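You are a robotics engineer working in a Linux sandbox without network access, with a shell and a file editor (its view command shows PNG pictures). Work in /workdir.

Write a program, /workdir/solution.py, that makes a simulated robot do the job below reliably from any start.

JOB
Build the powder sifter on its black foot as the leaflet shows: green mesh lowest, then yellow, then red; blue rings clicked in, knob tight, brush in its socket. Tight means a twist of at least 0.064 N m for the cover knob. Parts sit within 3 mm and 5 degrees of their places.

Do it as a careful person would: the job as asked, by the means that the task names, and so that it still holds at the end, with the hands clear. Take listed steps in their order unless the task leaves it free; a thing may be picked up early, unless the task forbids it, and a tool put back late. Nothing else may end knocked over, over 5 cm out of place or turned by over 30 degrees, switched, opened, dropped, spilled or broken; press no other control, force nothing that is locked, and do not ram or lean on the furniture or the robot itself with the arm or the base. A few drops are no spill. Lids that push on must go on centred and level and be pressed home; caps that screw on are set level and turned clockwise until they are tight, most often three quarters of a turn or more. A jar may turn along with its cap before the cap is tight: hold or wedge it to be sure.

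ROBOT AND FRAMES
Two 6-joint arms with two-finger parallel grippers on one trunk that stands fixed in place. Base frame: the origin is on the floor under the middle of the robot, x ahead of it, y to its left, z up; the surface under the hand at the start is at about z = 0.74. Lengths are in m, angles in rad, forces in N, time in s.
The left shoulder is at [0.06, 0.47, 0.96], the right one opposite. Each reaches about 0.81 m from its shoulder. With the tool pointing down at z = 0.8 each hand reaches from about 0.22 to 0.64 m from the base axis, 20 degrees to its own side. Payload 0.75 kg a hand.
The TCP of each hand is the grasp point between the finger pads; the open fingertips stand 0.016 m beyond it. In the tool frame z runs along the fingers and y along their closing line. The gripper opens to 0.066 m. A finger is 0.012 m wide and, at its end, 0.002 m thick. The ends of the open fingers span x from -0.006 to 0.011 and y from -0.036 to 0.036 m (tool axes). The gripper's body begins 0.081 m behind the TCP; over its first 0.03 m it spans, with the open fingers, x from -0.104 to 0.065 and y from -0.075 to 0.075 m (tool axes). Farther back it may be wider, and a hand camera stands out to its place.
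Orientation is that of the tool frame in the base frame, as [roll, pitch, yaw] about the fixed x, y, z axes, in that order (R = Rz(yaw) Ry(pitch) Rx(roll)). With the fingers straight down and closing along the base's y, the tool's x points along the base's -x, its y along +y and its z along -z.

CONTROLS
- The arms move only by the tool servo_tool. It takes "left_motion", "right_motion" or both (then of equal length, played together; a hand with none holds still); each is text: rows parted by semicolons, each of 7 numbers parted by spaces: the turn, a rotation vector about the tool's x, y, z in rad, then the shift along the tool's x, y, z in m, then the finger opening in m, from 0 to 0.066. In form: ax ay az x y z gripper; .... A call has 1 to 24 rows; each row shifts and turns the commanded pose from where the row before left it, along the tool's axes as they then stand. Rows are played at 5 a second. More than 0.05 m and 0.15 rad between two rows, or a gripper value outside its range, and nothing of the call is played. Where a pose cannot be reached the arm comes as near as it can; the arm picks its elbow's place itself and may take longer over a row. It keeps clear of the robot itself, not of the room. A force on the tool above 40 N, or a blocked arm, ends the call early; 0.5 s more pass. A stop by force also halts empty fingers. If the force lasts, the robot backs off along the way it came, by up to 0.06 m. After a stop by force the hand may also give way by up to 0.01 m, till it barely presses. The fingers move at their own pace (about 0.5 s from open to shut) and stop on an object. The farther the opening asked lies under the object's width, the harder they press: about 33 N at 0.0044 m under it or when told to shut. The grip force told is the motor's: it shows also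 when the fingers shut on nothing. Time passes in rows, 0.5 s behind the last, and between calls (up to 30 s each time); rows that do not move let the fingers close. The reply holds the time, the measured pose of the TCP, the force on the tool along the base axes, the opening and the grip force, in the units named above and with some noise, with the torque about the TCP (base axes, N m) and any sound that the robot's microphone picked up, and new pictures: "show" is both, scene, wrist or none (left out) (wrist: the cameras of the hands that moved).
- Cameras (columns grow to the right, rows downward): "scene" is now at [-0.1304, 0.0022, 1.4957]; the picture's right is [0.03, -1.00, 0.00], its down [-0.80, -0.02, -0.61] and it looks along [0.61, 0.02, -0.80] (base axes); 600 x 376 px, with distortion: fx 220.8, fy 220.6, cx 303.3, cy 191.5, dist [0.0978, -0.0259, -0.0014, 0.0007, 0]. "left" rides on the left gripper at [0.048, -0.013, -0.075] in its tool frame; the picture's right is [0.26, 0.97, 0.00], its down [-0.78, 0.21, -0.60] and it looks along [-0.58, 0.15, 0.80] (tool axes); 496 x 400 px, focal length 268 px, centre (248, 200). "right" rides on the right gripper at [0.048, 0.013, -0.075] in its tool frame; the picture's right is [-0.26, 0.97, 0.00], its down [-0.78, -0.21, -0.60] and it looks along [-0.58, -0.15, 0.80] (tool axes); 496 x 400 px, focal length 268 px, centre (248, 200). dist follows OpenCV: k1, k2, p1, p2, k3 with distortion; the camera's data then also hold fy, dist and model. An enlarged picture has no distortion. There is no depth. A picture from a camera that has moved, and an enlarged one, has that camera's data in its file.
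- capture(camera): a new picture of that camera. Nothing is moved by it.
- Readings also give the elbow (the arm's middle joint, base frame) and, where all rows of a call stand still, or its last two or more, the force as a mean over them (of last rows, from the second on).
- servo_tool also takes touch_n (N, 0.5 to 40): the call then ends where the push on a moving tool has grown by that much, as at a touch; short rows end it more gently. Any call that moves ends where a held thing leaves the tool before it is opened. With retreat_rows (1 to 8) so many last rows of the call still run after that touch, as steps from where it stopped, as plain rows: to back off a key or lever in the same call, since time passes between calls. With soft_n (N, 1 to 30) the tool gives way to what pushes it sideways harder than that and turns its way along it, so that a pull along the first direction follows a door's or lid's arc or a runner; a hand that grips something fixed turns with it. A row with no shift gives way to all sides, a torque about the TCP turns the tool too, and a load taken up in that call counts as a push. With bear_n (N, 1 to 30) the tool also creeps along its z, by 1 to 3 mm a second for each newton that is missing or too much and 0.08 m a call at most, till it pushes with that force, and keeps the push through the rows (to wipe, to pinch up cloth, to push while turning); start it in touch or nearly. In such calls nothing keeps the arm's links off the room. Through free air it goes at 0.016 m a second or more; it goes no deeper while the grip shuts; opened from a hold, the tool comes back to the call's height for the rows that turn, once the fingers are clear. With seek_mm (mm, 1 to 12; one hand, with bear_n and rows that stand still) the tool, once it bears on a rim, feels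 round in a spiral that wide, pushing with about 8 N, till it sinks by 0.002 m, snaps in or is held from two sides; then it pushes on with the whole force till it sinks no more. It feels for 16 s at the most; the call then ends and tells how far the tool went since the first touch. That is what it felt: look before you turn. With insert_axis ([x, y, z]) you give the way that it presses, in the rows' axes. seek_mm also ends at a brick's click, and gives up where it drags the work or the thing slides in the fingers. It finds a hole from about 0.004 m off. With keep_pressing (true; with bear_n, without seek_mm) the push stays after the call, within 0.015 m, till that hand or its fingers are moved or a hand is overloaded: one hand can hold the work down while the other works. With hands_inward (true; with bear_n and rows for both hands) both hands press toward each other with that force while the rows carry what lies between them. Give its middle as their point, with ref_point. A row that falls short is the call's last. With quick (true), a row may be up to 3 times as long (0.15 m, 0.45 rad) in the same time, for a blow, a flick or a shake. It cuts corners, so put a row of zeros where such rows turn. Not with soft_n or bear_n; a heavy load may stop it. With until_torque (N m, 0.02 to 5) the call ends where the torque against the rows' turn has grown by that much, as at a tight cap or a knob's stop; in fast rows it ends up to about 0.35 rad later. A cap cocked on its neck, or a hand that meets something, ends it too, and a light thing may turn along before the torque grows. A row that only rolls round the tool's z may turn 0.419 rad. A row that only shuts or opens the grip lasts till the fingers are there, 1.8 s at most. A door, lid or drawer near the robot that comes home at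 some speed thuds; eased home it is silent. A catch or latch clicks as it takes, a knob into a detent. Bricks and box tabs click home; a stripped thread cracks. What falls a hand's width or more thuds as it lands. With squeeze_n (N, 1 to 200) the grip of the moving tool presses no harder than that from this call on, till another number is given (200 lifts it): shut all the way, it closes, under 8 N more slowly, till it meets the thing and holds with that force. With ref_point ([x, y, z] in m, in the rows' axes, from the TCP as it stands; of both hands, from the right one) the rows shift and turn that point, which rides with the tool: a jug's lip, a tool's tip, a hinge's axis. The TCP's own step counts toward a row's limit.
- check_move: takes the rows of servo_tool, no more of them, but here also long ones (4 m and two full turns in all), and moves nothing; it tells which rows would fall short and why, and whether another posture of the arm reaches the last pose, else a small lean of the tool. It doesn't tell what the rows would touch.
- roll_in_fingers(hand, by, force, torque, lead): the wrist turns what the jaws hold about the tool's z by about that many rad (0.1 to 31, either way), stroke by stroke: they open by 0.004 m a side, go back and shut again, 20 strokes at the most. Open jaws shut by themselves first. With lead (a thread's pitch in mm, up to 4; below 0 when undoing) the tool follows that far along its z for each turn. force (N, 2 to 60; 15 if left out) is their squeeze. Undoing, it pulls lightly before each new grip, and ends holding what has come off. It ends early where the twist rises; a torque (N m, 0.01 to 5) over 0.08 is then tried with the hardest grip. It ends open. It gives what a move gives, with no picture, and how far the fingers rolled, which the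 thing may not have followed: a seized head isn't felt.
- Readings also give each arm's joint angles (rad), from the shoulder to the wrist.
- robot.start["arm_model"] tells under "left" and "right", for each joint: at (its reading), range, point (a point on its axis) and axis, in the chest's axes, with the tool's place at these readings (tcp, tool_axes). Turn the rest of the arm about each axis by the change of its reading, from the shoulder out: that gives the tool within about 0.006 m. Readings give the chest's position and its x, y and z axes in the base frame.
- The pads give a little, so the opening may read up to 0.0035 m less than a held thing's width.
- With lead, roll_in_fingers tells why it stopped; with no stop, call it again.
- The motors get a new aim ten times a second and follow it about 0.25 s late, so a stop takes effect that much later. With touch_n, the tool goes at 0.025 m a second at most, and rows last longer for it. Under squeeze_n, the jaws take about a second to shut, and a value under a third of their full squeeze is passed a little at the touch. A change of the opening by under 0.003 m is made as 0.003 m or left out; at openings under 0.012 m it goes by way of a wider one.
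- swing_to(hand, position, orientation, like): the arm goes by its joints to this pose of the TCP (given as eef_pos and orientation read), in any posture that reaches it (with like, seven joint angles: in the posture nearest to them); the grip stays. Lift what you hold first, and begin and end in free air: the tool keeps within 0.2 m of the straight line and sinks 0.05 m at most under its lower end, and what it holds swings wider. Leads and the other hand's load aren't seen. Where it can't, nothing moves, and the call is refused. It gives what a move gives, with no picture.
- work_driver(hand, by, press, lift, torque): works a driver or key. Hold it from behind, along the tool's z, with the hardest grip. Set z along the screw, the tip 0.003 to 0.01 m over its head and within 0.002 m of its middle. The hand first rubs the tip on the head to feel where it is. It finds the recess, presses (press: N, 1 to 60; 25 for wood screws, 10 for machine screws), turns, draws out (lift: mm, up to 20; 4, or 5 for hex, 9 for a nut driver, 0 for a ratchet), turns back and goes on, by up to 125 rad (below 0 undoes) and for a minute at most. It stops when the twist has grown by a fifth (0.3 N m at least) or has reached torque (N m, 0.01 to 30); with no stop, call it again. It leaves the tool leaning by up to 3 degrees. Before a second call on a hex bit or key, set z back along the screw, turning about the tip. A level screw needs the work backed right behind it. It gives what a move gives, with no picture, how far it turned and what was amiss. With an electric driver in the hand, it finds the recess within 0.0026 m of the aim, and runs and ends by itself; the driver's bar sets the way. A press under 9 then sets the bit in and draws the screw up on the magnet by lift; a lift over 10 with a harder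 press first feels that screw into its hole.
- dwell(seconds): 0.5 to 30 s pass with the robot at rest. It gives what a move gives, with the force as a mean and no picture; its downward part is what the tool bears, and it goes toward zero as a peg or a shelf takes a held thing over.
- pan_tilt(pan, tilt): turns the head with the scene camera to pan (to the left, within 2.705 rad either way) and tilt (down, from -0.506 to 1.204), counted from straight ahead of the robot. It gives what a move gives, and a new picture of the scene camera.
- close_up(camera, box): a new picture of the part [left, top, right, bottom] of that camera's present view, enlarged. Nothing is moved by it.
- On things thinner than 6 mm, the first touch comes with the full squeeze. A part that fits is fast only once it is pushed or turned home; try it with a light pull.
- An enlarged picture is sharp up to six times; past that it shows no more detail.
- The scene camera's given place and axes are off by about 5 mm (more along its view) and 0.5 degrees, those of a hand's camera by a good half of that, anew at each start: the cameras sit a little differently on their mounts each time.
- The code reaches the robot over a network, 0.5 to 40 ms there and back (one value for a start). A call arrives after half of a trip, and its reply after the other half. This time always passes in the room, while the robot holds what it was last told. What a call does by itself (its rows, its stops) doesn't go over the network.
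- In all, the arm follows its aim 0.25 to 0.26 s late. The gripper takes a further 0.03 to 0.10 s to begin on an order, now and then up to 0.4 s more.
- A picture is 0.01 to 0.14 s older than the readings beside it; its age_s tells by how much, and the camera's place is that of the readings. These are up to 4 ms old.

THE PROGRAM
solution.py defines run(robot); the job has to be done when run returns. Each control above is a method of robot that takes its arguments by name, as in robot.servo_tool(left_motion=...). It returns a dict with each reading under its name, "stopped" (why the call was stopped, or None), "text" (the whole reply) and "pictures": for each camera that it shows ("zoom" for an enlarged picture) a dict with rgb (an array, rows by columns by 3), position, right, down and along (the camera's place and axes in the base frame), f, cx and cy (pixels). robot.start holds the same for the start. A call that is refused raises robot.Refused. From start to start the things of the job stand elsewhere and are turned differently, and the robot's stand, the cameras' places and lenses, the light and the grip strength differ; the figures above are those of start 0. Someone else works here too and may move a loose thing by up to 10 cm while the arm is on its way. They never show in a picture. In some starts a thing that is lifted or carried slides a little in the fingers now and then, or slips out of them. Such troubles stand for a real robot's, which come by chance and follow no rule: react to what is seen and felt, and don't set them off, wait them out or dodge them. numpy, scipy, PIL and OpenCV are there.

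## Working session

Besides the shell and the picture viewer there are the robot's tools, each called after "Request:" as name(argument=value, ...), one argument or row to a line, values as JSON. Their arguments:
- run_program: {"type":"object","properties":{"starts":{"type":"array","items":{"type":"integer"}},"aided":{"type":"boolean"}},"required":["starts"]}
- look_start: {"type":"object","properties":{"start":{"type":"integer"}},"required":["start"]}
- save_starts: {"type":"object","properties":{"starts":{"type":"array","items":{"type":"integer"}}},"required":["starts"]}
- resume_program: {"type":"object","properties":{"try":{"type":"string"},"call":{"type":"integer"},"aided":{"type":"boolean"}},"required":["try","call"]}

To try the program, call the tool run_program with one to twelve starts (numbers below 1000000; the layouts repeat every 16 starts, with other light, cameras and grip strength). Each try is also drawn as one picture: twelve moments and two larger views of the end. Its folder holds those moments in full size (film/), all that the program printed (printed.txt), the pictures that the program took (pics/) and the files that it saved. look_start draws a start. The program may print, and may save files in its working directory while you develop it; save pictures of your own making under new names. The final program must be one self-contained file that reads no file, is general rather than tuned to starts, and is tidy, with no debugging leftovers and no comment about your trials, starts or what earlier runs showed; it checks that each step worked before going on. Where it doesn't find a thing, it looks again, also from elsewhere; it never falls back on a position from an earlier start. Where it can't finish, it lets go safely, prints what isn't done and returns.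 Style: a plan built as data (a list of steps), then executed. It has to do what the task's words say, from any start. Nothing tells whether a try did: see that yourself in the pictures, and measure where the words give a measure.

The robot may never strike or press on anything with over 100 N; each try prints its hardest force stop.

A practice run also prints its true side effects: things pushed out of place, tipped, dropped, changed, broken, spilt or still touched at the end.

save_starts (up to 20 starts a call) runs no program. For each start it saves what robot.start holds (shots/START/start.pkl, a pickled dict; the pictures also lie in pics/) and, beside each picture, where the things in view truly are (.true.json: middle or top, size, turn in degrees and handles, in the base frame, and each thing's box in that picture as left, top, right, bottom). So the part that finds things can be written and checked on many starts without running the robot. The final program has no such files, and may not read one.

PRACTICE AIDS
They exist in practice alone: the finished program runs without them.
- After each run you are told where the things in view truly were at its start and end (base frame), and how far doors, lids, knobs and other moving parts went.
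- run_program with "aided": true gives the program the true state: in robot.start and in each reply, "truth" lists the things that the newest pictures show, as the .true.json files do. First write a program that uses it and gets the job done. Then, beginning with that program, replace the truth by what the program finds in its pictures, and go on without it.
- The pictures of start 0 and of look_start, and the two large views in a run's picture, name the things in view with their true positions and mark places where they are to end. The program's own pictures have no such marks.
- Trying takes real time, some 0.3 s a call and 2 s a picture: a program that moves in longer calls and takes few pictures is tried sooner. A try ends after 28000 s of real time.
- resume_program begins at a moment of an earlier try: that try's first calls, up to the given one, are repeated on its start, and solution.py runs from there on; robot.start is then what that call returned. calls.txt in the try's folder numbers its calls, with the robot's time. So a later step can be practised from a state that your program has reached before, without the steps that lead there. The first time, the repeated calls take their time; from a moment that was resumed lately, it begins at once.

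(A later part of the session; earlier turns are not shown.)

Request:
run_program(
  starts=[400,401,402,405,406,408,409,410,411,412,414,415],
  aided=true,
)

```text
start 400: the program ran to its end; ended at 1156 s after 926 calls; force stops 0; side effects: none; picture: runs/023_start400/film.png
truly, at the start (base frame, m): sifter pan middle [0.55, 0.025, 0.77], turned -90.0 degrees; sifter frame middle [0.33, 0.025, 0.77], turned -90.0 degrees; green fine mesh middle [0.292, -0.212, 0.763], turned 30.0 degrees; lump sweeper middle [0.293, -0.086, 0.759], turned 28.0 degrees; sifter frame middle [0.33, 0.153, 0.77], turned -90.0 degrees; yellow medium mesh middle [0.373, -0.529, 0.763], turned -6.0 degrees; lump sweeper middle [0.451, 0.353, 0.753], turned 150.0 degrees; sifter frame middle [0.33, 0.281, 0.77], turned -90.0 degrees; red coarse mesh middle [0.307, -0.358, 0.763], turned 102.0 degrees; lump sweeper middle [0.44, -0.273, 0.759], turned 133.0 degrees; sifter cover middle [0.55, 0.153, 0.769], turned -90.0 degrees; sieve brush middle [0.55, 0.281, 0.811], turned -90.0 degrees; blue clamp ring middle [0.55, -0.245, 0.762], turned -90.0 degrees; blue clamp ring middle [0.55, -0.373, 0.762], turned -90.0 degrees; blue clamp ring middle [0.586, -0.519, 0.762], turned -49.0 degrees; cover knob middle [0.468, -0.418, 0.761], turned -178.0 degrees
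truly, at the end (base frame, m): sifter pan middle [0.489, -0.111, 0.784], turned -57.0 degrees; sifter frame middle [0.488, -0.111, 0.814], turned -58.0 degrees; sifter frame middle [0.488, -0.111, 0.856], turned -84.0 degrees; sifter frame middle [0.489, -0.111, 0.898], turned -92.0 degrees; sifter cover middle [0.489, -0.11, 0.938], turned -143.0 degrees; sieve brush middle [0.406, -0.109, 0.825], turned -9.0 degrees; blue clamp ring middle [0.489, -0.111, 0.918], turned -23.0 degrees; blue clamp ring middle [0.488, -0.111, 0.876], turned -16.0 degrees; blue clamp ring middle [0.488, -0.111, 0.834], turned 64.0 degrees; cover knob middle [0.489, -0.11, 0.953], turned 46.0 degrees
The sifter is built.

start 401: the program ran to its end; ended at 1148 s after 947 calls; force stops 0; side effects: none; picture: runs/023_start401/film.png
truly, at the start (base frame, m): sifter pan middle [0.6, 0.125, 0.77], turned -90.0 degrees; sifter frame middle [0.363, 0.079, 0.77], turned 94.0 degrees; green fine mesh middle [0.336, -0.057, 0.763], turned 53.0 degrees; lump sweeper middle [0.491, 0.168, 0.759], turned -102.0 degrees; sifter frame middle [0.333, 0.249, 0.77], turned 8.0 degrees; yellow medium mesh middle [0.436, -0.424, 0.763], turned 28.0 degrees; lump sweeper middle [0.494, 0.409, 0.759], turned -117.0 degrees; sifter frame middle [0.38, 0.381, 0.77], turned -90.0 degrees; red coarse mesh middle [0.345, -0.251, 0.763], turned 87.0 degrees; lump sweeper middle [0.318, -0.362, 0.759], turned 119.0 degrees; sifter cover middle [0.545, 0.29, 0.769], turned -98.0 degrees; sieve brush middle [0.6, 0.381, 0.811], turned -90.0 degrees; blue clamp ring middle [0.6, -0.145, 0.762], turned -90.0 degrees; blue clamp ring middle [0.6, -0.273, 0.762], turned -90.0 degrees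; blue clamp ring middle [0.609, -0.436, 0.762], turned -109.0 degrees; cover knob middle [0.488, -0.112, 0.761], turned -92.0 degrees
truly, at the end (base frame, m): sifter pan middle [0.539, -0.01, 0.784], turned -135.0 degrees; sifter frame middle [0.538, -0.01, 0.814], turned 106.0 degrees; sifter frame middle [0.539, -0.01, 0.856], turned 101.0 degrees; sifter frame middle [0.54, -0.009, 0.898], turned -58.0 degrees; sifter cover middle [0.541, -0.009, 0.938], turned 91.0 degrees; sieve brush middle [0.456, -0.01, 0.825], turned -13.0 degrees; blue clamp ring middle [0.54, -0.009, 0.918], turned -88.0 degrees; blue clamp ring middle [0.539, -0.01, 0.876], turned -13.0 degrees; blue clamp ring middle [0.538, -0.01, 0.834], turned -19.0 degrees; cover knob middle [0.541, -0.009, 0.953], turned 114.0 degrees
The sifter is built.

start 402: the program ran to its end; ended at 1190 s after 990 calls; force stops 0; side effects: none; picture: runs/023_start402/film.png
truly, at the start (base frame, m): sifter pan middle [0.6, 0.125, 0.77], turned -90.0 degrees; sifter frame middle [0.334, 0.093, 0.77], turned 35.0 degrees; green fine mesh middle [0.341, -0.091, 0.763], turned -58.0 degrees; lump sweeper middle [0.665, 0.438, 0.757], turned -151.0 degrees; sifter frame middle [0.38, 0.253, 0.77], turned -90.0 degrees; yellow medium mesh middle [0.369, -0.45, 0.763], turned 85.0 degrees; lump sweeper middle [0.483, 0.441, 0.759], turned 110.0 degrees; sifter frame middle [0.346, 0.448, 0.766], turned -98.0 degrees; red coarse mesh middle [0.348, -0.234, 0.763], turned 136.0 degrees; lump sweeper middle [0.489, -0.184, 0.759], turned 81.0 degrees; sifter cover middle [0.495, 0.269, 0.769], turned 179.0 degrees; sieve brush middle [0.6, 0.381, 0.811], turned -90.0 degrees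; blue clamp ring middle [0.6, -0.145, 0.762], turned -90.0 degrees; blue clamp ring middle [0.6, -0.273, 0.762], turned -90.0 degrees; blue clamp ring middle [0.591, -0.416, 0.762], turned 163.0 degrees; cover knob middle [0.474, -0.375, 0.761], turned 31.0 degrees
truly, at the end (base frame, m): sifter pan middle [0.539, -0.01, 0.784], turned -124.0 degrees; sifter frame middle [0.538, -0.01, 0.814], turned 54.0 degrees; sifter frame middle [0.539, -0.008, 0.856], turned 174.0 degrees; sifter frame middle [0.54, -0.009, 0.898], turned 50.0 degrees; sifter cover middle [0.539, -0.009, 0.938], turned -24.0 degrees; sieve brush middle [0.456, -0.009, 0.825], turned -12.0 degrees; blue clamp ring middle [0.539, -0.008, 0.876], turned -108.0 degrees; blue clamp ring middle [0.538, -0.01, 0.834], turned -28.0 degrees; blue clamp ring middle [0.54, -0.009, 0.918], turned 114.0 degrees; cover knob middle [0.539, -0.009, 0.953], turned -132.0 degrees
The sifter is built.

start 405: the program ran to its end; ended at 1338 s after 1061 calls; force stops 0; side effects: none; picture: runs/023_start405/film.png
truly, at the start (base frame, m): sifter pan middle [0.6, 0.025, 0.77], turned -90.0 degrees; sifter frame middle [0.38, 0.025, 0.77], turned -90.0 degrees; green fine mesh middle [0.38, -0.245, 0.763], turned -90.0 degrees; lump sweeper middle [0.489, 0.173, 0.759], turned -93.0 degrees; sifter frame middle [0.338, 0.19, 0.77], turned -38.0 degrees; yellow medium mesh middle [0.416, -0.542, 0.763], turned 176.0 degrees; lump sweeper middle [0.502, 0.339, 0.76], turned -128.0 degrees; sifter frame middle [0.339, 0.35, 0.766], turned -64.0 degrees; red coarse mesh middle [0.349, -0.388, 0.763], turned 9.0 degrees; lump sweeper middle [0.355, -0.136, 0.759], turned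 -72.0 degrees; sifter cover middle [0.609, 0.18, 0.769], turned 13.0 degrees; sieve brush middle [0.6, 0.281, 0.811], turned -90.0 degrees; blue clamp ring middle [0.6, -0.245, 0.762], turned -90.0 degrees; blue clamp ring middle [0.6, -0.373, 0.762], turned -90.0 degrees; blue clamp ring middle [0.662, -0.564, 0.757], turned 40.0 degrees; cover knob middle [0.464, -0.396, 0.761], turned -47.0 degrees
truly, at the end (base frame, m): sifter pan middle [0.54, -0.111, 0.784], turned -63.0 degrees; sifter frame middle [0.54, -0.11, 0.814], turned -93.0 degrees; sifter frame middle [0.539, -0.109, 0.856], turned -52.0 degrees; sifter frame middle [0.54, -0.11, 0.898], turned 180.0 degrees; sifter cover middle [0.541, -0.11, 0.938], turned -147.0 degrees; sieve brush middle [0.456, -0.109, 0.825], turned -25.0 degrees; blue clamp ring middle [0.54, -0.11, 0.834], turned -34.0 degrees; blue clamp ring middle [0.539, -0.109, 0.876], turned -74.0 degrees; blue clamp ring middle [0.54, -0.11, 0.918], turned 72.0 degrees; cover knob middle [0.541, -0.11, 0.953], turned 89.0 degrees
The sifter is built.

start 406: the program ran to its end; ended at 1166 s after 951 calls; force stops 0; side effects: none; picture: runs/023_start406/film.png
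truly, at the start (base frame, m): sifter pan middle [0.55, 0.125, 0.77], turned -90.0 degrees; sifter frame middle [0.303, 0.089, 0.77], turned 139.0 degrees; green fine mesh middle [0.278, -0.106, 0.763], turned -12.0 degrees; lump sweeper middle [0.44, 0.182, 0.759], turned -90.0 degrees; sifter frame middle [0.33, 0.253, 0.77], turned -90.0 degrees; yellow medium mesh middle [0.372, -0.438, 0.763], turned 10.0 degrees; lump sweeper middle [0.467, 0.415, 0.759], turned -177.0 degrees; sifter frame middle [0.339, 0.41, 0.77], turned 127.0 degrees; red coarse mesh middle [0.316, -0.252, 0.763], turned 91.0 degrees; lump sweeper middle [0.392, -0.134, 0.759], turned -32.0 degrees; sifter cover middle [0.558, 0.292, 0.769], turned 8.0 degrees; sieve brush middle [0.55, 0.381, 0.811], turned -90.0 degrees; blue clamp ring middle [0.55, -0.145, 0.762], turned -90.0 degrees; blue clamp ring middle [0.55, -0.273, 0.762], turned -90.0 degrees; blue clamp ring middle [0.526, -0.466, 0.76], turned 6.0 degrees; cover knob middle [0.431, -0.316, 0.761], turned 48.0 degrees
truly, at the end (base frame, m): sifter pan middle [0.488, -0.011, 0.784], turned -136.0 degrees; sifter frame middle [0.488, -0.011, 0.814], turned 156.0 degrees; sifter frame middle [0.489, -0.01, 0.856], turned -4.0 degrees; sifter frame middle [0.489, -0.01, 0.898], turned 176.0 degrees; sifter cover middle [0.49, -0.01, 0.938], turned 180.0 degrees; sieve brush middle [0.406, -0.01, 0.825], turned 6.0 degrees; blue clamp ring middle [0.489, -0.01, 0.918], turned -63.0 degrees; blue clamp ring middle [0.488, -0.011, 0.834], turned -2.0 degrees; blue clamp ring middle [0.489, -0.01, 0.876], turned -84.0 degrees; cover knob middle [0.49, -0.01, 0.953], turned 64.0 degrees
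The sifter is built.

start 408: the program ran to its end; ended at 1566 s after 1365 calls; force stops 0; side effects: none; picture: runs/023_start408/film.png
truly, at the start (base frame, m): sifter pan middle [0.65, 0.125, 0.77], turned -90.0 degrees; sifter frame middle [0.407, 0.057, 0.77], turned -27.0 degrees; green fine mesh middle [0.403, -0.126, 0.763], turned 139.0 degrees; lump sweeper middle [0.53, 0.146, 0.759], turned -48.0 degrees; sifter frame middle [0.411, 0.213, 0.77], turned -173.0 degrees; yellow medium mesh middle [0.451, -0.403, 0.763], turned 0.0 degrees; lump sweeper middle [0.532, 0.306, 0.759], turned 26.0 degrees; sifter frame middle [0.515, 0.451, 0.768], turned 13.0 degrees; red coarse mesh middle [0.391, -0.268, 0.763], turned 168.0 degrees; lump sweeper middle [0.532, -0.182, 0.759], turned 38.0 degrees; sifter cover middle [0.65, 0.253, 0.769], turned -90.0 degrees; sieve brush middle [0.65, 0.381, 0.811], turned -90.0 degrees; blue clamp ring middle [0.65, -0.145, 0.762], turned -90.0 degrees; blue clamp ring middle [0.65, -0.273, 0.762], turned -90.0 degrees; blue clamp ring middle [0.669, -0.434, 0.762], turned -66.0 degrees; cover knob middle [0.564, -0.326, 0.761], turned 56.0 degrees
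truly, at the end (base frame, m): sifter pan middle [0.589, -0.011, 0.784], turned -138.0 degrees; sifter frame middle [0.589, -0.011, 0.814], turned -34.0 degrees; lump sweeper middle [0.586, -0.003, 0.873], turned 108.0 degrees; sifter frame middle [0.589, -0.01, 0.856], turned -180.0 degrees; yellow medium mesh middle [0.588, -0.01, 0.873], turned -70.0 degrees; sifter frame middle [0.589, -0.009, 0.898], turned 61.0 degrees; sifter cover middle [0.588, -0.009, 0.938], turned -58.0 degrees; sieve brush middle [0.65, 0.381, 0.811], turned -90.0 degrees; blue clamp ring middle [0.589, -0.01, 0.876], turned 175.0 degrees; blue clamp ring middle [0.589, -0.011, 0.834], turned -79.0 degrees; blue clamp ring middle [0.589, -0.009, 0.918], turned -150.0 degrees; cover knob middle [0.588, -0.009, 0.953], turned 38.0 degrees
Stopped, as the knob is not seen on the cover. Not done: knob, brush.

start 409: the program ran to its end; ended at 1245 s after 1003 calls; force stops 0; side effects: none; picture: runs/023_start409/film.png
truly, at the start (base frame, m): sifter pan middle [0.6, 0.075, 0.77], turned -90.0 degrees; sifter frame middle [0.354, 0.009, 0.77], turned 170.0 degrees; green fine mesh middle [0.38, -0.195, 0.763], turned -90.0 degrees; lump sweeper middle [0.476, 0.136, 0.759], turned 5.0 degrees; sifter frame middle [0.38, 0.203, 0.77], turned -90.0 degrees; yellow medium mesh middle [0.368, -0.501, 0.763], turned 24.0 degrees; lump sweeper middle [0.518, 0.31, 0.759], turned 33.0 degrees; sifter frame middle [0.38, 0.331, 0.77], turned -90.0 degrees; red coarse mesh middle [0.37, -0.343, 0.763], turned 19.0 degrees; lump sweeper middle [0.476, -0.483, 0.759], turned 171.0 degrees; sifter cover middle [0.6, 0.203, 0.769], turned -90.0 degrees; sieve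 brush middle [0.6, 0.331, 0.811], turned -90.0 degrees; blue clamp ring middle [0.6, -0.195, 0.762], turned -90.0 degrees; blue clamp ring middle [0.6, -0.323, 0.762], turned -90.0 degrees; blue clamp ring middle [0.615, -0.513, 0.761], turned 175.0 degrees; cover knob middle [0.381, -0.11, 0.761], turned -121.0 degrees
truly, at the end (base frame, m): sifter pan middle [0.54, -0.06, 0.784], turned -137.0 degrees; sifter frame middle [0.539, -0.06, 0.814], turned -147.0 degrees; sifter frame middle [0.538, -0.06, 0.856], turned -7.0 degrees; sifter frame middle [0.538, -0.06, 0.898], turned -145.0 degrees; sifter cover middle [0.538, -0.06, 0.938], turned 134.0 degrees; sieve brush middle [0.457, -0.059, 0.825], turned -12.0 degrees; blue clamp ring middle [0.538, -0.06, 0.876], turned -67.0 degrees; blue clamp ring middle [0.539, -0.06, 0.834], turned -5.0 degrees; blue clamp ring middle [0.538, -0.06, 0.918], turned -128.0 degrees; cover knob middle [0.538, -0.06, 0.953], turned 144.0 degrees
The sifter is built.

start 410: the program ran to its end; ended at 1224 s after 1003 calls; force stops 0; side effects: none; picture: runs/023_start410/film.png
truly, at the start (base frame, m): sifter pan middle [0.504, 0.293, 0.77], turned 178.0 degrees; sifter frame middle [0.331, 0.054, 0.77], turned -2.0 degrees; green fine mesh middle [0.368, -0.085, 0.763], turned -70.0 degrees; lump sweeper middle [0.436, 0.153, 0.759], turned -104.0 degrees; sifter frame middle [0.363, 0.284, 0.77], turned 135.0 degrees; yellow medium mesh middle [0.379, -0.418, 0.761], turned 129.0 degrees; lump sweeper middle [0.521, 0.436, 0.759], turned 138.0 degrees; sifter frame middle [0.337, 0.487, 0.766], turned 69.0 degrees; red coarse mesh middle [0.346, -0.211, 0.763], turned 86.0 degrees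; lump sweeper middle [0.481, -0.127, 0.759], turned -153.0 degrees; sifter cover middle [0.647, 0.337, 0.769], turned 12.0 degrees; sieve brush middle [0.6, 0.431, 0.811], turned -90.0 degrees; blue clamp ring middle [0.6, -0.095, 0.762], turned -90.0 degrees; blue clamp ring middle [0.6, -0.223, 0.762], turned -90.0 degrees; blue clamp ring middle [0.597, -0.389, 0.762], turned 79.0 degrees; cover knob middle [0.44, -0.239, 0.761], turned 52.0 degrees
truly, at the end (base frame, m): sifter pan middle [0.539, 0.041, 0.784], turned -141.0 degrees; sifter frame middle [0.54, 0.041, 0.856], turned 24.0 degrees; sifter frame middle [0.54, 0.042, 0.814], turned -164.0 degrees; sifter frame middle [0.54, 0.041, 0.898], turned 21.0 degrees; sifter cover middle [0.539, 0.042, 0.938], turned 111.0 degrees; sieve brush middle [0.456, 0.04, 0.825], turned -11.0 degrees; blue clamp ring middle [0.54, 0.041, 0.918], turned 161.0 degrees; blue clamp ring middle [0.54, 0.041, 0.876], turned -79.0 degrees; blue clamp ring middle [0.54, 0.042, 0.834], turned 141.0 degrees; cover knob middle [0.539, 0.042, 0.953], turned 152.0 degrees
The sifter is built.

start 411: the program ran to its end; ended at 1273 s after 1035 calls; force stops 0; side effects: none; picture: runs/023_start411/film.png
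truly, at the start (base frame, m): sifter pan middle [0.364, -0.103, 0.77], turned -71.0 degrees; sifter frame middle [0.38, 0.025, 0.77], turned -90.0 degrees; green fine mesh middle [0.38, -0.245, 0.763], turned -90.0 degrees; lump sweeper middle [0.478, -0.238, 0.759], turned 82.0 degrees; sifter frame middle [0.38, 0.153, 0.77], turned -90.0 degrees; yellow medium mesh middle [0.467, -0.541, 0.763], turned 2.0 degrees; lump sweeper middle [0.497, 0.343, 0.759], turned 114.0 degrees; sifter frame middle [0.347, 0.348, 0.766], turned 40.0 degrees; red coarse mesh middle [0.38, -0.373, 0.763], turned -90.0 degrees; lump sweeper middle [0.342, -0.531, 0.759], turned -106.0 degrees; sifter cover middle [0.509, 0.069, 0.769], turned -67.0 degrees; sieve brush middle [0.6, 0.281, 0.811], turned -90.0 degrees; blue clamp ring middle [0.6, -0.245, 0.762], turned -90.0 degrees; blue clamp ring middle [0.6, -0.373, 0.762], turned -90.0 degrees; blue clamp ring middle [0.668, -0.531, 0.758], turned 167.0 degrees; cover knob middle [0.434, -0.456, 0.761], turned -26.0 degrees
truly, at the end (base frame, m): sifter pan middle [0.539, -0.111, 0.784], turned -4.0 degrees; sifter frame middle [0.538, -0.111, 0.814], turned -97.0 degrees; sifter frame middle [0.539, -0.111, 0.856], turned -136.0 degrees; sifter frame middle [0.539, -0.11, 0.898], turned -120.0 degrees; sifter cover middle [0.539, -0.11, 0.938], turned 137.0 degrees; sieve brush middle [0.456, -0.109, 0.825], turned -37.0 degrees; blue clamp ring middle [0.539, -0.111, 0.876], turned -92.0 degrees; blue clamp ring middle [0.538, -0.111, 0.834], turned -80.0 degrees; blue clamp ring middle [0.539, -0.11, 0.918], turned 163.0 degrees; cover knob middle [0.539, -0.11, 0.953], turned 136.0 degrees
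The sifter is built.

start 412: the program ran to its end; ended at 1275 s after 1046 calls; force stops 0; side effects: none; picture: runs/023_start412/film.png
truly, at the start (base frame, m): sifter pan middle [0.6, 0.075, 0.77], turned -90.0 degrees; sifter frame middle [0.335, 0.058, 0.77], turned -7.0 degrees; green fine mesh middle [0.332, -0.091, 0.763], turned 66.0 degrees; lump sweeper middle [0.457, 0.057, 0.759], turned -172.0 degrees; sifter frame middle [0.38, 0.203, 0.77], turned -90.0 degrees; yellow medium mesh middle [0.38, -0.475, 0.763], turned -22.0 degrees; lump sweeper middle [0.547, 0.396, 0.759], turned 75.0 degrees; sifter frame middle [0.38, 0.331, 0.77], turned -90.0 degrees; red coarse mesh middle [0.38, -0.323, 0.763], turned -90.0 degrees; lump sweeper middle [0.443, -0.207, 0.759], turned -50.0 degrees; sifter cover middle [0.639, 0.234, 0.769], turned 59.0 degrees; sieve brush middle [0.6, 0.331, 0.811], turned -90.0 degrees; blue clamp ring middle [0.6, -0.195, 0.762], turned -90.0 degrees; blue clamp ring middle [0.6, -0.323, 0.762], turned -90.0 degrees; blue clamp ring middle [0.653, -0.517, 0.757], turned 148.0 degrees; cover knob middle [0.505, -0.425, 0.761], turned -57.0 degrees
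truly, at the end (base frame, m): sifter pan middle [0.539, -0.06, 0.784], turned -141.0 degrees; sifter frame middle [0.539, -0.06, 0.814], turned -3.0 degrees; sifter frame middle [0.539, -0.06, 0.856], turned 3.0 degrees; sifter frame middle [0.539, -0.061, 0.898], turned -133.0 degrees; sifter cover middle [0.539, -0.06, 0.938], turned -96.0 degrees; sieve brush middle [0.455, -0.061, 0.826], turned -26.0 degrees; blue clamp ring middle [0.539, -0.061, 0.918], turned -111.0 degrees; blue clamp ring middle [0.539, -0.06, 0.834], turned -33.0 degrees; blue clamp ring middle [0.539, -0.06, 0.876], turned -176.0 degrees; cover knob middle [0.539, -0.06, 0.953], turned -35.0 degrees
The sifter is built.

start 414: the program ran to its end; ended at 1188 s after 959 calls; force stops 0; side effects: none; picture: runs/023_start414/film.png
truly, at the start (base frame, m): sifter pan middle [0.6, 0.175, 0.77], turned -90.0 degrees; sifter frame middle [0.38, 0.175, 0.77], turned -90.0 degrees; green fine mesh middle [0.353, 0.04, 0.763], turned 78.0 degrees; lump sweeper middle [0.52, 0.306, 0.759], turned 142.0 degrees; sifter frame middle [0.38, 0.331, 0.77], turned 107.0 degrees; yellow medium mesh middle [0.414, -0.419, 0.761], turned 178.0 degrees; lump sweeper middle [0.515, 0.423, 0.759], turned -88.0 degrees; sifter frame middle [0.35, 0.491, 0.767], turned -91.0 degrees; red coarse mesh middle [0.377, -0.194, 0.763], turned 95.0 degrees; lump sweeper middle [0.483, -0.214, 0.759], turned -20.0 degrees; sifter cover middle [0.658, 0.351, 0.769], turned -177.0 degrees; sieve brush middle [0.6, 0.431, 0.811], turned -90.0 degrees; blue clamp ring middle [0.6, -0.095, 0.762], turned -90.0 degrees; blue clamp ring middle [0.6, -0.223, 0.762], turned -90.0 degrees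; blue clamp ring middle [0.664, -0.359, 0.761], turned 114.0 degrees; cover knob middle [0.518, -0.364, 0.761], turned 148.0 degrees
truly, at the end (base frame, m): sifter pan middle [0.539, 0.04, 0.784], turned -124.0 degrees; sifter frame middle [0.54, 0.041, 0.856], turned -18.0 degrees; sifter frame middle [0.54, 0.042, 0.814], turned 168.0 degrees; sifter frame middle [0.541, 0.041, 0.898], turned 95.0 degrees; sifter cover middle [0.54, 0.04, 0.938], turned -21.0 degrees; sieve brush middle [0.456, 0.041, 0.825], turned -9.0 degrees; blue clamp ring middle [0.541, 0.041, 0.918], turned -157.0 degrees; blue clamp ring middle [0.54, 0.041, 0.876], turned -159.0 degrees; blue clamp ring middle [0.54, 0.042, 0.834], turned 132.0 degrees; cover knob middle [0.54, 0.04, 0.953], turned 156.0 degrees
The sifter is built.

start 415: the program ran to its end; ended at 1278 s after 1102 calls; force stops 0; side effects: none; picture: runs/023_start415/film.png
truly, at the start (base frame, m): sifter pan middle [0.376, 0.118, 0.77], turned -1.0 degrees; sifter frame middle [0.354, -0.014, 0.77], turned 101.0 degrees; green fine mesh middle [0.38, -0.145, 0.763], turned -90.0 degrees; lump sweeper middle [0.492, 0.412, 0.759], turned 110.0 degrees; sifter frame middle [0.595, 0.148, 0.77], turned 104.0 degrees; yellow medium mesh middle [0.353, -0.437, 0.763], turned -168.0 degrees; lump sweeper middle [0.446, 0.289, 0.759], turned 131.0 degrees; sifter frame middle [0.356, 0.403, 0.77], turned -8.0 degrees; red coarse mesh middle [0.38, -0.273, 0.763], turned -90.0 degrees; lump sweeper middle [0.538, -0.43, 0.759], turned 36.0 degrees; sifter cover middle [0.654, 0.298, 0.769], turned 86.0 degrees; sieve brush middle [0.6, 0.381, 0.811], turned -90.0 degrees; blue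 clamp ring middle [0.6, -0.145, 0.762], turned -90.0 degrees; blue clamp ring middle [0.6, -0.273, 0.762], turned -90.0 degrees; blue clamp ring middle [0.669, -0.445, 0.757], turned 58.0 degrees; cover knob middle [0.49, -0.287, 0.761], turned 32.0 degrees
truly, at the end (base frame, m): sifter pan middle [0.54, -0.011, 0.784], turned 9.0 degrees; sifter frame middle [0.539, -0.011, 0.814], turned 156.0 degrees; sifter frame middle [0.539, -0.012, 0.856], turned 15.0 degrees; sifter frame middle [0.539, -0.011, 0.898], turned -7.0 degrees; sifter cover middle [0.54, -0.01, 0.938], turned -126.0 degrees; sieve brush middle [0.456, -0.01, 0.825], turned -9.0 degrees; blue clamp ring middle [0.539, -0.011, 0.918], turned -124.0 degrees; blue clamp ring middle [0.539, -0.012, 0.876], turned -4.0 degrees; blue clamp ring middle [0.539, -0.011, 0.834], turned 128.0 degrees; cover knob middle [0.54, -0.01, 0.953], turned 20.0 degrees
The sifter is built.
```

```bash
cd /workdir; grep -v -e 'fit#' -e ' option ' runs/023_start408/log.txt | awk '/STEP knob/{f=1} f' | grep -v -e station -e creep | cut -c1-200 | head -190
```

```text
[657 809s] STEP knob
[657 809s] choice 3.7241200670682666
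[657 809s] plan right lean 46 [ 0.5663 -0.3271  0.7531] True
[663 817s]    miss [ 2.998  -7.817   1.9005] q [-0.028  0.93   1.21   0.918  1.314 -2.11 ]
[665 821s]    miss [2.8466 0.27   0.852 ] q [-0.04   0.922  1.211  0.901  1.316 -2.121]
[667 824s]    miss [-1.0634  0.07   -0.4196] q [-0.04   0.929  1.196  0.908  1.316 -2.121]
[670 827s]    at grasp [-0.0085  1.8498 -0.7183] [-10.8  -0.6   4.2]
[671 829s]    width 0.0248
[680 836s]    twofold [-7.8047 -9.2824  1.474 ] [-1.8495 -1.1739]
[680 836s]    gap [ -5.0552  11.5003 -53.963 ] tilt [-2.2285  6.4442] [-9.2 -7.2 -1.1] w 24.8
[683 840s]    twofold [-1.0908 -3.3284 -0.5404] [-0.2406  0.4566]
[683 840s]    gap [  2.3194  -4.1461 -24.1324] tilt [-1.8938 -2.1971] [-3.  -3.9  2.6] w 24.8
[686 844s]    twofold [-0.2778 -4.2326 -0.9852] [-0.5832  0.9327]
[686 844s]    gap [ -0.0529   0.379  -12.6127] tilt [0.0567 0.0845] [-5.4 -5.2  0. ] w 24.8
[689 845s]    twofold [-0.4648 -2.7652 -0.3109] [-0.483   0.8031]
[689 845s]    gap [-0.9534 -1.2524 -9.3566] tilt [-0.2089 -0.2753] [4.6 3.3 5.8] w 24.8
[692 846s]    twofold [ 0.8158 -3.0816 -1.4941] [-0.654   1.0222]
[692 846s]    gap [-1.646  -0.9199 -5.8917] tilt [-0.5268 -0.3688] [6.  4.9 7.3] w 24.8
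[696 851s] SEATED knob [0.5203 0.1128 5.1689] [0.1594 0.229 ] 0.5554264915271485
[701 855s]    OFFSET left [-2.2542  2.8492  1.9363] 0.626946865822934 [0.4198 0.0994 0.9709]
[707 860s]    OFFSET right [-0.5334  3.9531  2.1427] 0.5456062860793932 [ 0.4125 -0.1078  0.965 ]
[707 860s] OFFSET [-2.1956  2.8991  2.0858]
[707 860s] stroke right 9 lean 51
[710 863s]    knob on cover [-0.0344  0.4729  5.5701] scores 0.54 0.43
[711 863s]    knob on cover [0.2491 0.4323 5.6739] scores 0.53 0.41
[715 867s]    knob on cover [0.3581 0.2332 6.1643] scores 0.48 0.39
[719 870s]    knob on cover [0.2203 0.2487 6.077 ] scores 0.40 0.41
[723 872s]    knob on cover [-0.0221  0.0669  6.0483] scores 0.42 0.46
[725 873s]    knob on cover [0.4295 0.2958 5.9326] scores 0.56 0.49
[728 876s]    knob on cover [0.4809 0.3311 6.1109] scores 0.40 0.39
[732 879s]    knob on cover [0.2936 0.5278 6.1154] scores 0.44 0.43
[736 881s]    knob on cover [-0.2554 -0.0278  6.1419] scores 0.45 0.41
[738 882s]    knob on cover [0.5657 0.3144 6.0747] scores 0.49 0.47
[741 886s]    knob on cover [0.339 0.215 6.115] scores 0.44 0.37
[745 888s]    knob on cover [0.3041 0.4703 6.1519] scores 0.40 0.40
[749 891s]    knob on cover [-0.0405  0.0504  6.1284] scores 0.44 0.38
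[751 892s]    knob on cover [0.3964 0.2343 6.1572] scores 0.46 0.37
[755 899s]    turned w 23.3 twist 0.063 [0.06 0.12 0.07] [-10.5 -11.    5.8] lag [ 0.9751 -3.5782 -1.014 ] [-0.2753  0.7134 -0.2574]
[758 901s]    knob on cover [ 0.2375 -0.1936  5.9106] scores 0.47 0.42
[759 903s] STROKE 1 push 6 height 5.91 twist 0.063 drift [ 1.9001  0.8188 -0.    ] trim [0. 0. 0.]
[762 908s]    turned w 24.0 twist 0.085 [ 0.19 -0.04  0.07] [-8.7 -8.9  4.1] lag [-3.6309 -1.6962 -1.2145] [-0.019   0.8114 -0.2484]
[765 910s]    knob on cover [0.2734 0.138  5.772 ] scores 0.46 0.45
[766 912s] STROKE 2 push 6 height 5.77 twist 0.085 drift [ 2.2155  0.5178 -0.    ] trim [-0.665  -0.2866  0.    ]
[769 917s]    turned w 24.7 twist 0.117 [ 0.23 -0.03  0.1 ] [ -7.9 -11.    3.5] lag [-3.4541 -2.1852 -2.7107] [ 0.2727  0.5757 -0.5964]
[772 919s]    knob on cover [-0.0192 -0.0018  5.7044] scores 0.46 0.39
[773 922s] STROKE 3 push 6 height 5.70 twist 0.117 drift [ 1.693  -1.4754 -0.    ] trim [-1.4405 -0.4678  0.    ]
[776 926s]    turned w 25.0 twist 0.150 [ 0.25 -0.06  0.13] [-8.  -9.9  2.9] lag [-3.6073 -0.8087 -1.6896] [ 0.0829  0.9328 -0.7923]
[779 928s]    knob on cover [ 0.3243 -0.0133  5.5193] scores 0.45 0.45
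[780 930s] STROKE 4 push 6 height 5.52 twist 0.150 drift [ 0.8561 -1.9822 -0.    ] trim [-2.033   0.0486  0.    ]
[783 935s]    turned w 24.8 twist 0.101 [ 0.22 -0.09  0.08] [-7.7 -9.3  3.6] lag [-2.1821 -1.0901 -2.8025] [ 0.0125  0.7173 -0.7202]
[786 937s]    knob on cover [-0.0619 -0.03    5.3796] scores 0.47 0.42
[787 939s] STROKE 5 push 6 height 5.38 twist 0.101 drift [-0.3326 -2.9694 -0.    ] trim [-2.3326  0.7423  0.    ]
[790 944s]    turned w 23.5 twist 0.095 [ 0.2  -0.04  0.08] [-6.8 -9.   3.8] lag [ 0.8407  0.4795 -0.6572] [-0.0241  0.6027 -0.6153]
[793 946s]    knob on cover [0.2665 0.0683 5.1659] scores 0.48 0.46
[794 948s] STROKE 6 push 6 height 5.17 twist 0.095 drift [-0.5962 -1.6263 -0.    ] trim [-2.2162  1.7816  0.    ]
[797 953s]    turned w 23.3 twist 0.110 [0.14 0.09 0.11] [ -9.7 -11.5   4.3] lag [ 1.0962  0.0584 -1.6858] [-0.1791  0.5685 -0.9279]
[800 954s]    knob on cover [-0.1037  0.0274  5.0845] scores 0.46 0.41
[801 957s] STROKE 7 push 6 height 5.08 twist 0.110 drift [-0.1563 -0.2931 -0.    ] trim [-2.0076  2.3508  0.    ]
[804 962s]    turned w 23.5 twist 0.114 [0.25 0.01 0.1 ] [-8.5 -9.5  2.1] lag [ 0.4269 -0.8732 -2.7767] [ 0.4147  0.7888 -0.9413]
[807 963s]    knob on cover [ 0.2257 -0.1154  4.784 ] scores 0.48 0.38
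[808 966s] STROKE 8 push 6 height 4.78 twist 0.114 drift [ 1.0994  1.007  -0.    ] trim [-1.9529  2.4534  0.    ]
[811 970s]    turned w 24.3 twist 0.114 [ 0.2  -0.02  0.1 ] [-9.  -9.7  3.6] lag [-1.3123 -2.2669 -0.2646] [ 0.2443  0.6686 -0.4192]
[814 972s]    knob on cover [0.6072 0.3763 4.7562] scores 0.45 0.43
[815 975s] STROKE 9 push 6 height 4.76 twist 0.114 drift [ 2.6731  0.1923 -0.    ] trim [-2.3377  2.101   0.    ]
[818 979s]    turned w 24.8 twist 0.115 [ 0.16 -0.06  0.1 ] [ -8.1 -10.9   3.7] lag [-5.1091 -1.5693 -0.5618] [-0.0794  0.5586 -0.5059]
[821 981s]    knob on cover [ 0.289  -0.1642  4.5842] scores 0.44 0.45
[822 983s] STROKE 10 push 6 height 4.58 twist 0.115 drift [ 1.6045 -0.9366 -0.    ] trim [-3.2733  2.0337  0.    ]
[825 988s]    turned w 25.0 twist 0.143 [ 0.2  -0.01  0.13] [-10.  -11.5   3.8] lag [-2.8473 -0.9449 -0.1308] [-0.2336  0.2343 -0.7775]
[828 990s]    knob on cover [0.5056 0.2503 4.4713] scores 0.45 0.47
[829 992s] STROKE 11 push 6 height 4.47 twist 0.143 drift [ 1.2133 -0.75   -0.    ] trim [-3.8348  2.3615  0.    ]
[832 997s]    turned w 24.3 twist 0.111 [0.19 0.   0.1 ] [-6.4 -9.   3.9] lag [-2.3335 -2.4302 -0.3487] [-0.1226  0.3242 -0.8182]
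[835 999s]    knob on cover [ 0.1477 -0.1081  4.3227] scores 0.49 0.41
[836 1001s] STROKE 12 push 6 height 4.32 twist 0.111 drift [-0.5634 -0.4835 -0.    ] trim [-4.     2.624  0.   ]
[839 1006s]    turned w 23.1 twist 0.131 [ 0.17 -0.01  0.12] [ -8.9 -10.    3.9] lag [-0.5581 -2.095  -1.1929] [-0.3479  0.6473 -0.6289]
[842 1008s]    knob on cover [0.6333 0.3114 4.1763] scores 0.47 0.45
[843 1010s] STROKE 13 push 6 height 4.18 twist 0.131 drift [-0.0448  0.1684 -0.    ] trim [-3.8028  2.7932  0.    ]
[846 1015s]    turned w 23.8 twist 0.103 [0.24 0.02 0.09] [-8.1 -9.1  3.9] lag [-0.679  -2.9402 -0.6285] [ 0.109   0.4439 -1.093 ]
[849 1016s]    knob on cover [-0.0215 -0.0798  4.067 ] scores 0.45 0.43
[850 1019s] STROKE 14 push 6 height 4.07 twist 0.103 drift [ 0.5468 -2.3139 -0.    ] trim [-3.7871  2.7343  0.    ]
[853 1023s]    turned w 24.5 twist 0.129 [ 0.22 -0.07  0.11] [-8.5 -9.4  3.7] lag [-1.1393 -0.2759 -0.9572] [ 0.1774  0.4992 -0.9182]
[856 1025s]    knob on cover [ 0.1686 -0.0549  3.8518] scores 0.45 0.45
[857 1028s] STROKE 15 push 6 height 3.85 twist 0.129 drift [-1.6228 -0.1301 -0.    ] trim [-3.9785  3.5441  0.    ]
[860 1032s]    turned w 24.8 twist 0.163 [ 0.24 -0.1   0.14] [ -9.2 -10.2   3.2] lag [ 0.9976 -1.1439 -0.4213] [ 0.0279  0.6055 -0.9494]
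[863 1034s]    knob on cover [-0.101   0.0993  3.7211] scores 0.47 0.43
[864 1036s] STROKE 16 push 6 height 3.72 twist 0.163 drift [-0.8774  0.8281 -0.    ] trim [-3.4105  3.5897  0.    ]
[867 1041s]    turned w 24.8 twist 0.143 [ 0.16 -0.04  0.13] [ -9.8 -11.    3. ] lag [ 0.418  -2.9056 -1.3481] [-0.142   0.2973 -0.4227]
[870 1043s]    knob on cover [ 0.3243 -0.0017  3.5005] scores 0.49 0.46
[871 1045s] STROKE 17 push 6 height 3.50 twist 0.143 drift [ 0.3411 -0.0296 -0.    ] trim [-3.1034  3.2998  0.    ]
[874 1050s]    turned w 24.0 twist 0.144 [ 0.13 -0.07  0.13] [ -9.2 -10.3   3.6] lag [-0.1903 -1.6368 -1.6892] [-0.2919  0.2692 -0.8338]
[877 1052s]    knob on cover [-0.1315  0.0568  3.4026] scores 0.50 0.45
[878 1054s] STROKE 18 push 6 height 3.40 twist 0.144 drift [ 1.048  0.49  -0.   ] trim [-3.2228  3.3102  0.    ]
[881 1059s]    turned w 23.5 twist 0.101 [ 0.1  -0.06  0.09] [ -9.4 -11.3   3.7] lag [-2.4932 -1.3618 -1.5275] [-0.2212  0.6316 -0.7483]
[884 1060s]    knob on cover [0.3079 0.0302 3.2615] scores 0.48 0.43
[885 1063s] STROKE 19 push 6 height 3.26 twist 0.101 drift [ 1.1468  1.7473 -0.    ] trim [-3.5896  3.1387  0.    ]
[888 1067s]    turned w 24.1 twist 0.101 [ 0.19 -0.11  0.08] [-8.6 -9.2  3. ] lag [-3.2949 -2.3234 -1.1958] [ 0.0272  0.6376 -0.8389]
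[891 1069s]    knob on cover [0.074  0.0759 3.185 ] scores 0.46 0.44
[892 1072s] STROKE 20 push 6 height 3.19 twist 0.101 drift [ 1.5709  0.7144 -0.    ] trim [-3.991   2.5271  0.    ]
[895 1076s]    turned w 24.8 twist 0.108 [0.2  0.04 0.1 ] [ -8.7 -10.3   4.1] lag [-3.1996 -1.4918 -0.7113] [-0.1666  0.751  -0.7041]
[898 1078s]    knob on cover [ 0.4818 -0.2159  2.972 ] scores 0.47 0.47
[899 1080s] STROKE 21 push 6 height 2.97 twist 0.108 drift [ 2.2245 -0.157  -0.    ] trim [-4.      2.2771  0.    ]
[902 1085s]    turned w 25.0 twist 0.103 [0.12 0.05 0.1 ] [ -8.8 -10.7   3.9] lag [-4.8483 -1.3178 -0.1706] [-0.085   0.6028 -1.0193]
[905 1086s]    knob on cover [0.1754 0.196  2.8537] scores 0.46 0.43
[906 1089s] STROKE 22 push 6 height 2.85 twist 0.103 drift [ 0.3975  0.047  -0.    ] trim [-4.     2.332  0.   ]
[909 1094s]    turned w 24.3 twist 0.097 [0.13 0.01 0.09] [-9.2 -9.7  3.2] lag [-2.5216 -2.6131 -1.4926] [-0.1945  0.596  -0.8167]
[912 1095s]    knob on cover [0.4525 0.0134 2.636 ] scores 0.41 0.41
[913 1098s] STROKE 23 push 6 height 2.64 twist 0.097 drift [ 0.5888  0.0457 -0.    ] trim [-4.      2.3156  0.    ]
[916 1103s]    turned w 23.3 twist 0.104 [0.16 0.06 0.1 ] [ -8.6 -11.3   4.9] lag [-3.1271 -1.2273 -1.6755] [-0.2625  0.6509 -0.8334]
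[919 1104s]    knob on cover [-0.0246  0.0728  2.3683] scores 0.48 0.34
[920 1107s] STROKE 24 push 6 height 2.37 twist 0.104 drift [-0.4092 -0.5665 -0.    ] trim [-4.      2.2995  0.    ]
[923 1112s]    turned w 23.5 twist 0.127 [0.28 0.   0.11] [ -7.9 -10.    3.9] lag [-1.6196 -2.0009 -1.0704] [ 0.2923  0.3239 -0.9951]
[926 1113s]    knob on cover [ 0.5039 -0.3075  2.3717] scores 0.49 0.43
[927 1116s] STROKE 25 push 6 height 2.37 twist 0.127 drift [-0.6463 -1.4728 -0.    ] trim [-3.8568  2.4978  0.    ]
[930 1120s]    turned w 23.8 twist 0.069 [0.17 0.02 0.06] [-6.  -9.6  2.6] lag [ 1.4052 -1.0012 -1.2952] [-0.0877  0.5406 -1.022 ]
[933 1122s]    knob on cover [0.5046 0.2094 2.2293] scores 0.53 0.48
[934 1125s] STROKE 26 push 6 height 2.23 twist 0.069 drift [-1.1655 -1.3086 -0.    ] trim [-3.6306  3.0133  0.    ]
[937 1129s]    turned w 24.8 twist 0.092 [0.22 0.01 0.08] [ -9.  -11.7   3.4] lag [ 0.8374 -0.3619 -1.584 ] [ 0.0011  0.8237 -1.1214]
[940 1131s]    knob on cover [ 0.0262 -0.0156  2.1091] scores 0.47 0.44
[941 1134s] STROKE 27 push 6 height 2.11 twist 0.092 drift [-0.6249 -0.6776 -0.    ] trim [-3.2227  3.4713  0.    ]
[944 1138s]    turned w 25.0 twist 0.100 [0.19 0.02 0.09] [-10.2 -10.2   4.9] lag [ 0.8005 -0.9835 -0.1558] [-0.1077  0.2001 -0.445 ]
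[947 1140s]    knob on cover [0.2403 0.1697 1.9494] scores 0.48 0.46
[948 1142s] STROKE 28 push 6 height 1.95 twist 0.100 drift [ 1.5446 -0.7355 -0.    ] trim [-3.0039  3.7085  0.    ]
[951 1148s]    turned w 24.3 twist 0.123 [ 0.14 -0.05  0.11] [ -7.6 -10.7   2.6] lag [-2.3735 -1.8252 -2.0393] [-0.2667  0.2299 -0.6159]
[954 1149s]    knob on cover [-0.0047 -0.0498  1.7983] scores 0.44 0.45
[955 1152s] STROKE 29 push 6 height 1.80 twist 0.123 drift [ 1.2458 -0.698  -0.    ] trim [-3.5445  3.9659  0.    ]
[958 1156s]    turned w 23.3 twist 0.081 [0.06 0.03 0.08] [ -8.1 -10.4   4.3] lag [-2.0583 -0.4767 -2.2108] [-0.063   0.2999 -0.4447]
[961 1158s]    knob on cover [0.2774 0.2223 1.5995] scores 0.49 0.39
[962 1161s] STROKE 30 push 6 height 1.60 twist 0.081 drift [ 0.5263 -0.1024 -0.    ] trim [-3.9806  4.      0.    ]
[965 1166s]    turned w 23.5 twist 0.067 [0.24 0.09 0.06] [ -8.7 -10.2   4.5] lag [-0.6377 -0.9759 -0.865 ] [ 0.1997  0.6649 -1.2363]
[968 1167s]    knob on cover [0.117  0.0735 1.5729] scores 0.50 0.45
[969 1170s] STROKE 31 push 6 height 1.57 twist 0.067 drift [ 0.7469  0.3601 -0.    ] trim [-4.  4.  0.]
[972 1174s]    turned w 24.3 twist 0.130 [0.23 0.04 0.12] [-9.  -9.9  4.3] lag [-2.1722 -1.7257 -2.0278] [ 0.1236  0.4413 -0.7635]
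[975 1176s]    knob on cover [ 0.587  -0.0874  1.3753] scores 0.44 0.46
[976 1179s] STROKE 32 push 6 height 1.38 twist 0.130 drift [ 0.7016 -0.3248 -0.    ] trim [-4.     3.874  0.   ]
[979 1183s]    turned w 24.8 twist 0.095 [ 0.21 -0.02  0.08] [-8.4 -9.2  3.8] lag [-1.748  -1.1485 -0.9058] [ 0.25    0.6588 -0.985 ]
[982 1185s]    knob on cover [0.0563 0.0822 1.2659] scores 0.50 0.42
[983 1187s] STROKE 33 push 6 height 1.27 twist 0.095 drift [-0.425  -0.3893 -0.    ] trim [-4.      3.9876  0.    ]
[986 1192s]    turned w 25.0 twist 0.132 [ 0.22 -0.1   0.11] [ -8.2 -10.6   3.5] lag [-0.8142 -0.7943 -1.7465] [-0.1345  0.5989 -0.9359]
[989 1194s]    knob on cover [ 0.7208 -0.142   1.0907] scores 0.50 0.47
[990 1196s] STROKE 34 push 6 height 1.09 twist 0.132 drift [ 0.4895 -0.1859 -0.    ] trim [-3.8512  4.      0.    ]
[993 1201s]    turned w 24.1 twist 0.141 [ 0.09 -0.07  0.13] [ -9.2 -11.6   4.6] lag [-0.8137  0.1043 -0.8715] [-0.4934  0.6847 -1.0284]
[996 1203s]    knob on cover [0.0871 0.0985 0.9994] scores 0.46 0.44
[997 1206s] STROKE 35 push 6 height 1.00 twist 0.141 drift [ 0.9701  1.5374 -0.    ] trim [-4.  4.  0.]
[1000 1210s]    turned w 23.3 twist 0.098 [0.15 0.12 0.1 ] [ -9.8 -10.4   4.2] lag [-3.5966 -0.9266 -1.8034] [-0.1974  0.6954 -0.6184]
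[1003 1212s]    knob on cover [ 0.6731 -0.0509  0.8163] scores 0.48 0.45
[1004 1215s] STROKE 36 push 6 height 0.82 twist 0.098 drift [ 1.9117  0.9372 -0.    ] trim [-4.      3.4619  0.    ]
[1007 1219s]    turned w 23.8 twist 0.164 [ 0.22 -0.01  0.15] [-7.8 -8.1  3.8] lag [-4.0347 -1.4026 -1.6957] [ 0.0741  0.6187 -0.9203]
[1010 1221s]    knob on cover [0.5282 0.2831 0.6985] scores 0.48 0.44
[1011 1224s] STROKE 37 push 6 height 0.70 twist 0.164 drift [ 2.2992  0.7932 -0.    ] trim [-4.      3.1339  0.    ]
[1014 1228s]    turned w 24.5 twist 0.169 [ 0.28 -0.03  0.15] [ -8.2 -11.    4. ] lag [-4.9172 -2.156  -0.1936] [-0.0241  0.2288 -1.0466]
[1017 1230s]    knob on cover [ 0.6655 -0.2585  0.5648] scores 0.42 0.47
[1018 1232s] STROKE 38 push 6 height 0.56 twist 0.169 drift [ 1.2396 -0.1994 -0.    ] trim [-4.      2.8563  0.    ]
[1021 1235s] REFUSED servo_tool row 5 steps farther than a row can; nothing moved
[1021 1235s] SETBACK servo_tool was refused: row 5 steps farther than a row can; nothing moved
[1028 1242s] SEATED knob [ 1.2067 -0.3741 -0.6452] [ 0.1402 -0.3255] 0.49637033709348205
[1032 1244s]    OFFSET left [ 2.5261 -0.7021 -3.609 ] 0.5841088820820446 [0.4195 0.0987 0.9718]
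[1038 1250s]    OFFSET right [ 1.2192 -0.6714 -3.5838] 0.47985338891271745 [ 0.4107 -0.1095  0.9621]
[1038 1250s] OFFSET [ 1.7857 -0.3044 -3.5181]
[1038 1250s] stroke right 9 lean 51
[1041 1252s]    knob on cover [-0.053   0.274   0.4156] scores 0.49 0.40
[1042 1252s]    knob on cover [ 0.0192 -0.059   0.4362] scores 0.56 0.44
[1046 1257s]    knob on cover [0.2276 0.717  0.6254] scores 0.46 0.40
[1050 1259s]    knob on cover [-0.0131 -0.0643  0.461 ] scores 0.34 0.41
[1054 1262s]    knob on cover [ 0.4488 -0.0615  0.5051] scores 0.48 0.49
[1056 1263s]    knob on cover [ 0.4747 -0.1725  0.4509] scores 0.48 0.47
[1059 1266s]    knob on cover [0.1093 0.591  0.6215] scores 0.42 0.40
[1063 1269s]    knob on cover [ 0.3498 -0.0288  0.5271] scores 0.36 0.38
[1067 1271s]    knob on cover [0.3384 0.0557 0.522 ] scores 0.43 0.40
[1069 1272s]    knob on cover [ 0.7734 -0.2364  0.5577] scores 0.43 0.44
[1072 1275s]    knob on cover [0.0796 0.4594 0.5578] scores 0.43 0.39
[1076 1278s]    knob on cover [ 0.2856 -0.0058  0.484 ] scores 0.36 0.36
[1080 1281s]    knob on cover [0.4379 0.1234 0.5215] scores 0.40 0.42
[1082 1282s]    knob on cover [ 0.8582 -0.159   0.5168] scores 0.38 0.50
[1086 1289s]    turned w 25.0 twist 0.170 [ 0.22 -0.08  0.15] [ -8.8 -10.    4.2] lag [-3.6114  1.1092 -3.7593] [0.3293 0.8132 0.0669]
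[1089 1291s]    knob on cover [0.7159 0.345  0.4294] scores 0.49 0.45
[1090 1293s] STROKE 1 push 6 height 0.43 twist 0.170 drift [ 1.7282  0.8338 -0.    ] trim [0. 0. 0.]
[1093 1296s] REFUSED servo_tool row 5 steps farther than a row can; nothing moved
[1093 1296s] SETBACK servo_tool was refused: row 5 steps farther than a row can; nothing moved
[1100 1303s] SEATED knob [ 1.7232 -0.812  -0.8443] [-0.4077 -0.7087] 0.5123010003380841
[1104 1305s]    OFFSET left [ 1.5528  1.2873 -3.7396] 0.6125829661985932 [0.42   0.0995 0.971 ]
[1110 1310s]    OFFSET right [ 0.176   0.3876 -3.7556] 0.53649128203089 [ 0.4106 -0.1105  0.9618]
[1110 1310s] OFFSET [ 1.517   1.1812 -3.7423]
[1110 1310s] stroke right 9 lean 51
[1113 1313s]    knob on cover [ 0.2737 -0.1085  1.1272] scores 0.50 0.27
[1113 1313s] SETBACK the knob is not seen on the cover
[1118 1317s] SEATED knob [ 1.4739 -0.5872 -0.9989] [-0.7915 -0.4184] 0.512228650783363
[1122 1319s]    OFFSET left [ 1.5663  1.1481 -3.7363] 0.6192130598341646 [0.4196 0.0989 0.9714]
[1128 1325s]    OFFSET right [ 0.1148  0.3984 -3.7368] 0.536833709616552 [ 0.4105 -0.1098  0.9623]
[1128 1325s] OFFSET [ 1.3889  1.1418 -3.7212]
[1128 1325s] stroke right 9 lean 51
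[1131 1328s]    knob on cover [ 0.0458  0.4036 -0.1925] scores 0.53 0.44
```

```bash
cd /workdir; for s in 400 401 402 405 406 408 409 410 411 412 414 415; do echo == $s; grep -e SETBACK -e 'no sight' runs/023_start$s/log.txt | cut -c1-150; done
```

```text
== 400
== 401
== 402
== 405
[71 79s] SETBACK the frame is not where it was
[1026 1304s]    no sight see_twofold the socket is not seen in its place
[1038 1315s]    no sight see_twofold the socket is out of sight
[1039 1315s]    no sight see_twofold the socket is not seen in its place
== 406
== 408
[1021 1235s] SETBACK servo_tool was refused: row 5 steps farther than a row can; nothing moved
[1093 1296s] SETBACK servo_tool was refused: row 5 steps farther than a row can; nothing moved
[1113 1313s] SETBACK the knob is not seen on the cover
[1292 1507s] SETBACK the knob is not seen on the cover
[1310 1521s] SETBACK the knob is not seen on the cover
[1328 1535s] SETBACK the knob is not seen on the cover
[1346 1550s] SETBACK the knob is not seen on the cover
[1364 1564s] SETBACK the knob is not seen on the cover
== 409
== 410
[29 27s] SETBACK the pan is not where it was
[346 404s] SETBACK the ring catches on the frame
== 411
[1013 1250s]    no sight see_twofold the socket is not seen in its place
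== 412
[993 1222s]    no sight see_twofold the socket is not seen in its place
[1020 1249s]    no sight see_twofold the socket is out of sight
[1021 1249s]    no sight see_twofold the foot is not seen in its place
== 414
[931 1158s]    no sight see_twofold the socket is not seen in its place
== 415
[590 690s] SETBACK the cover is not where it was
[602 695s] SETBACK there is no way to take the cover
[616 702s] SETBACK the cover is not where it was
[1047 1224s] SETBACK the brush would not line up
```

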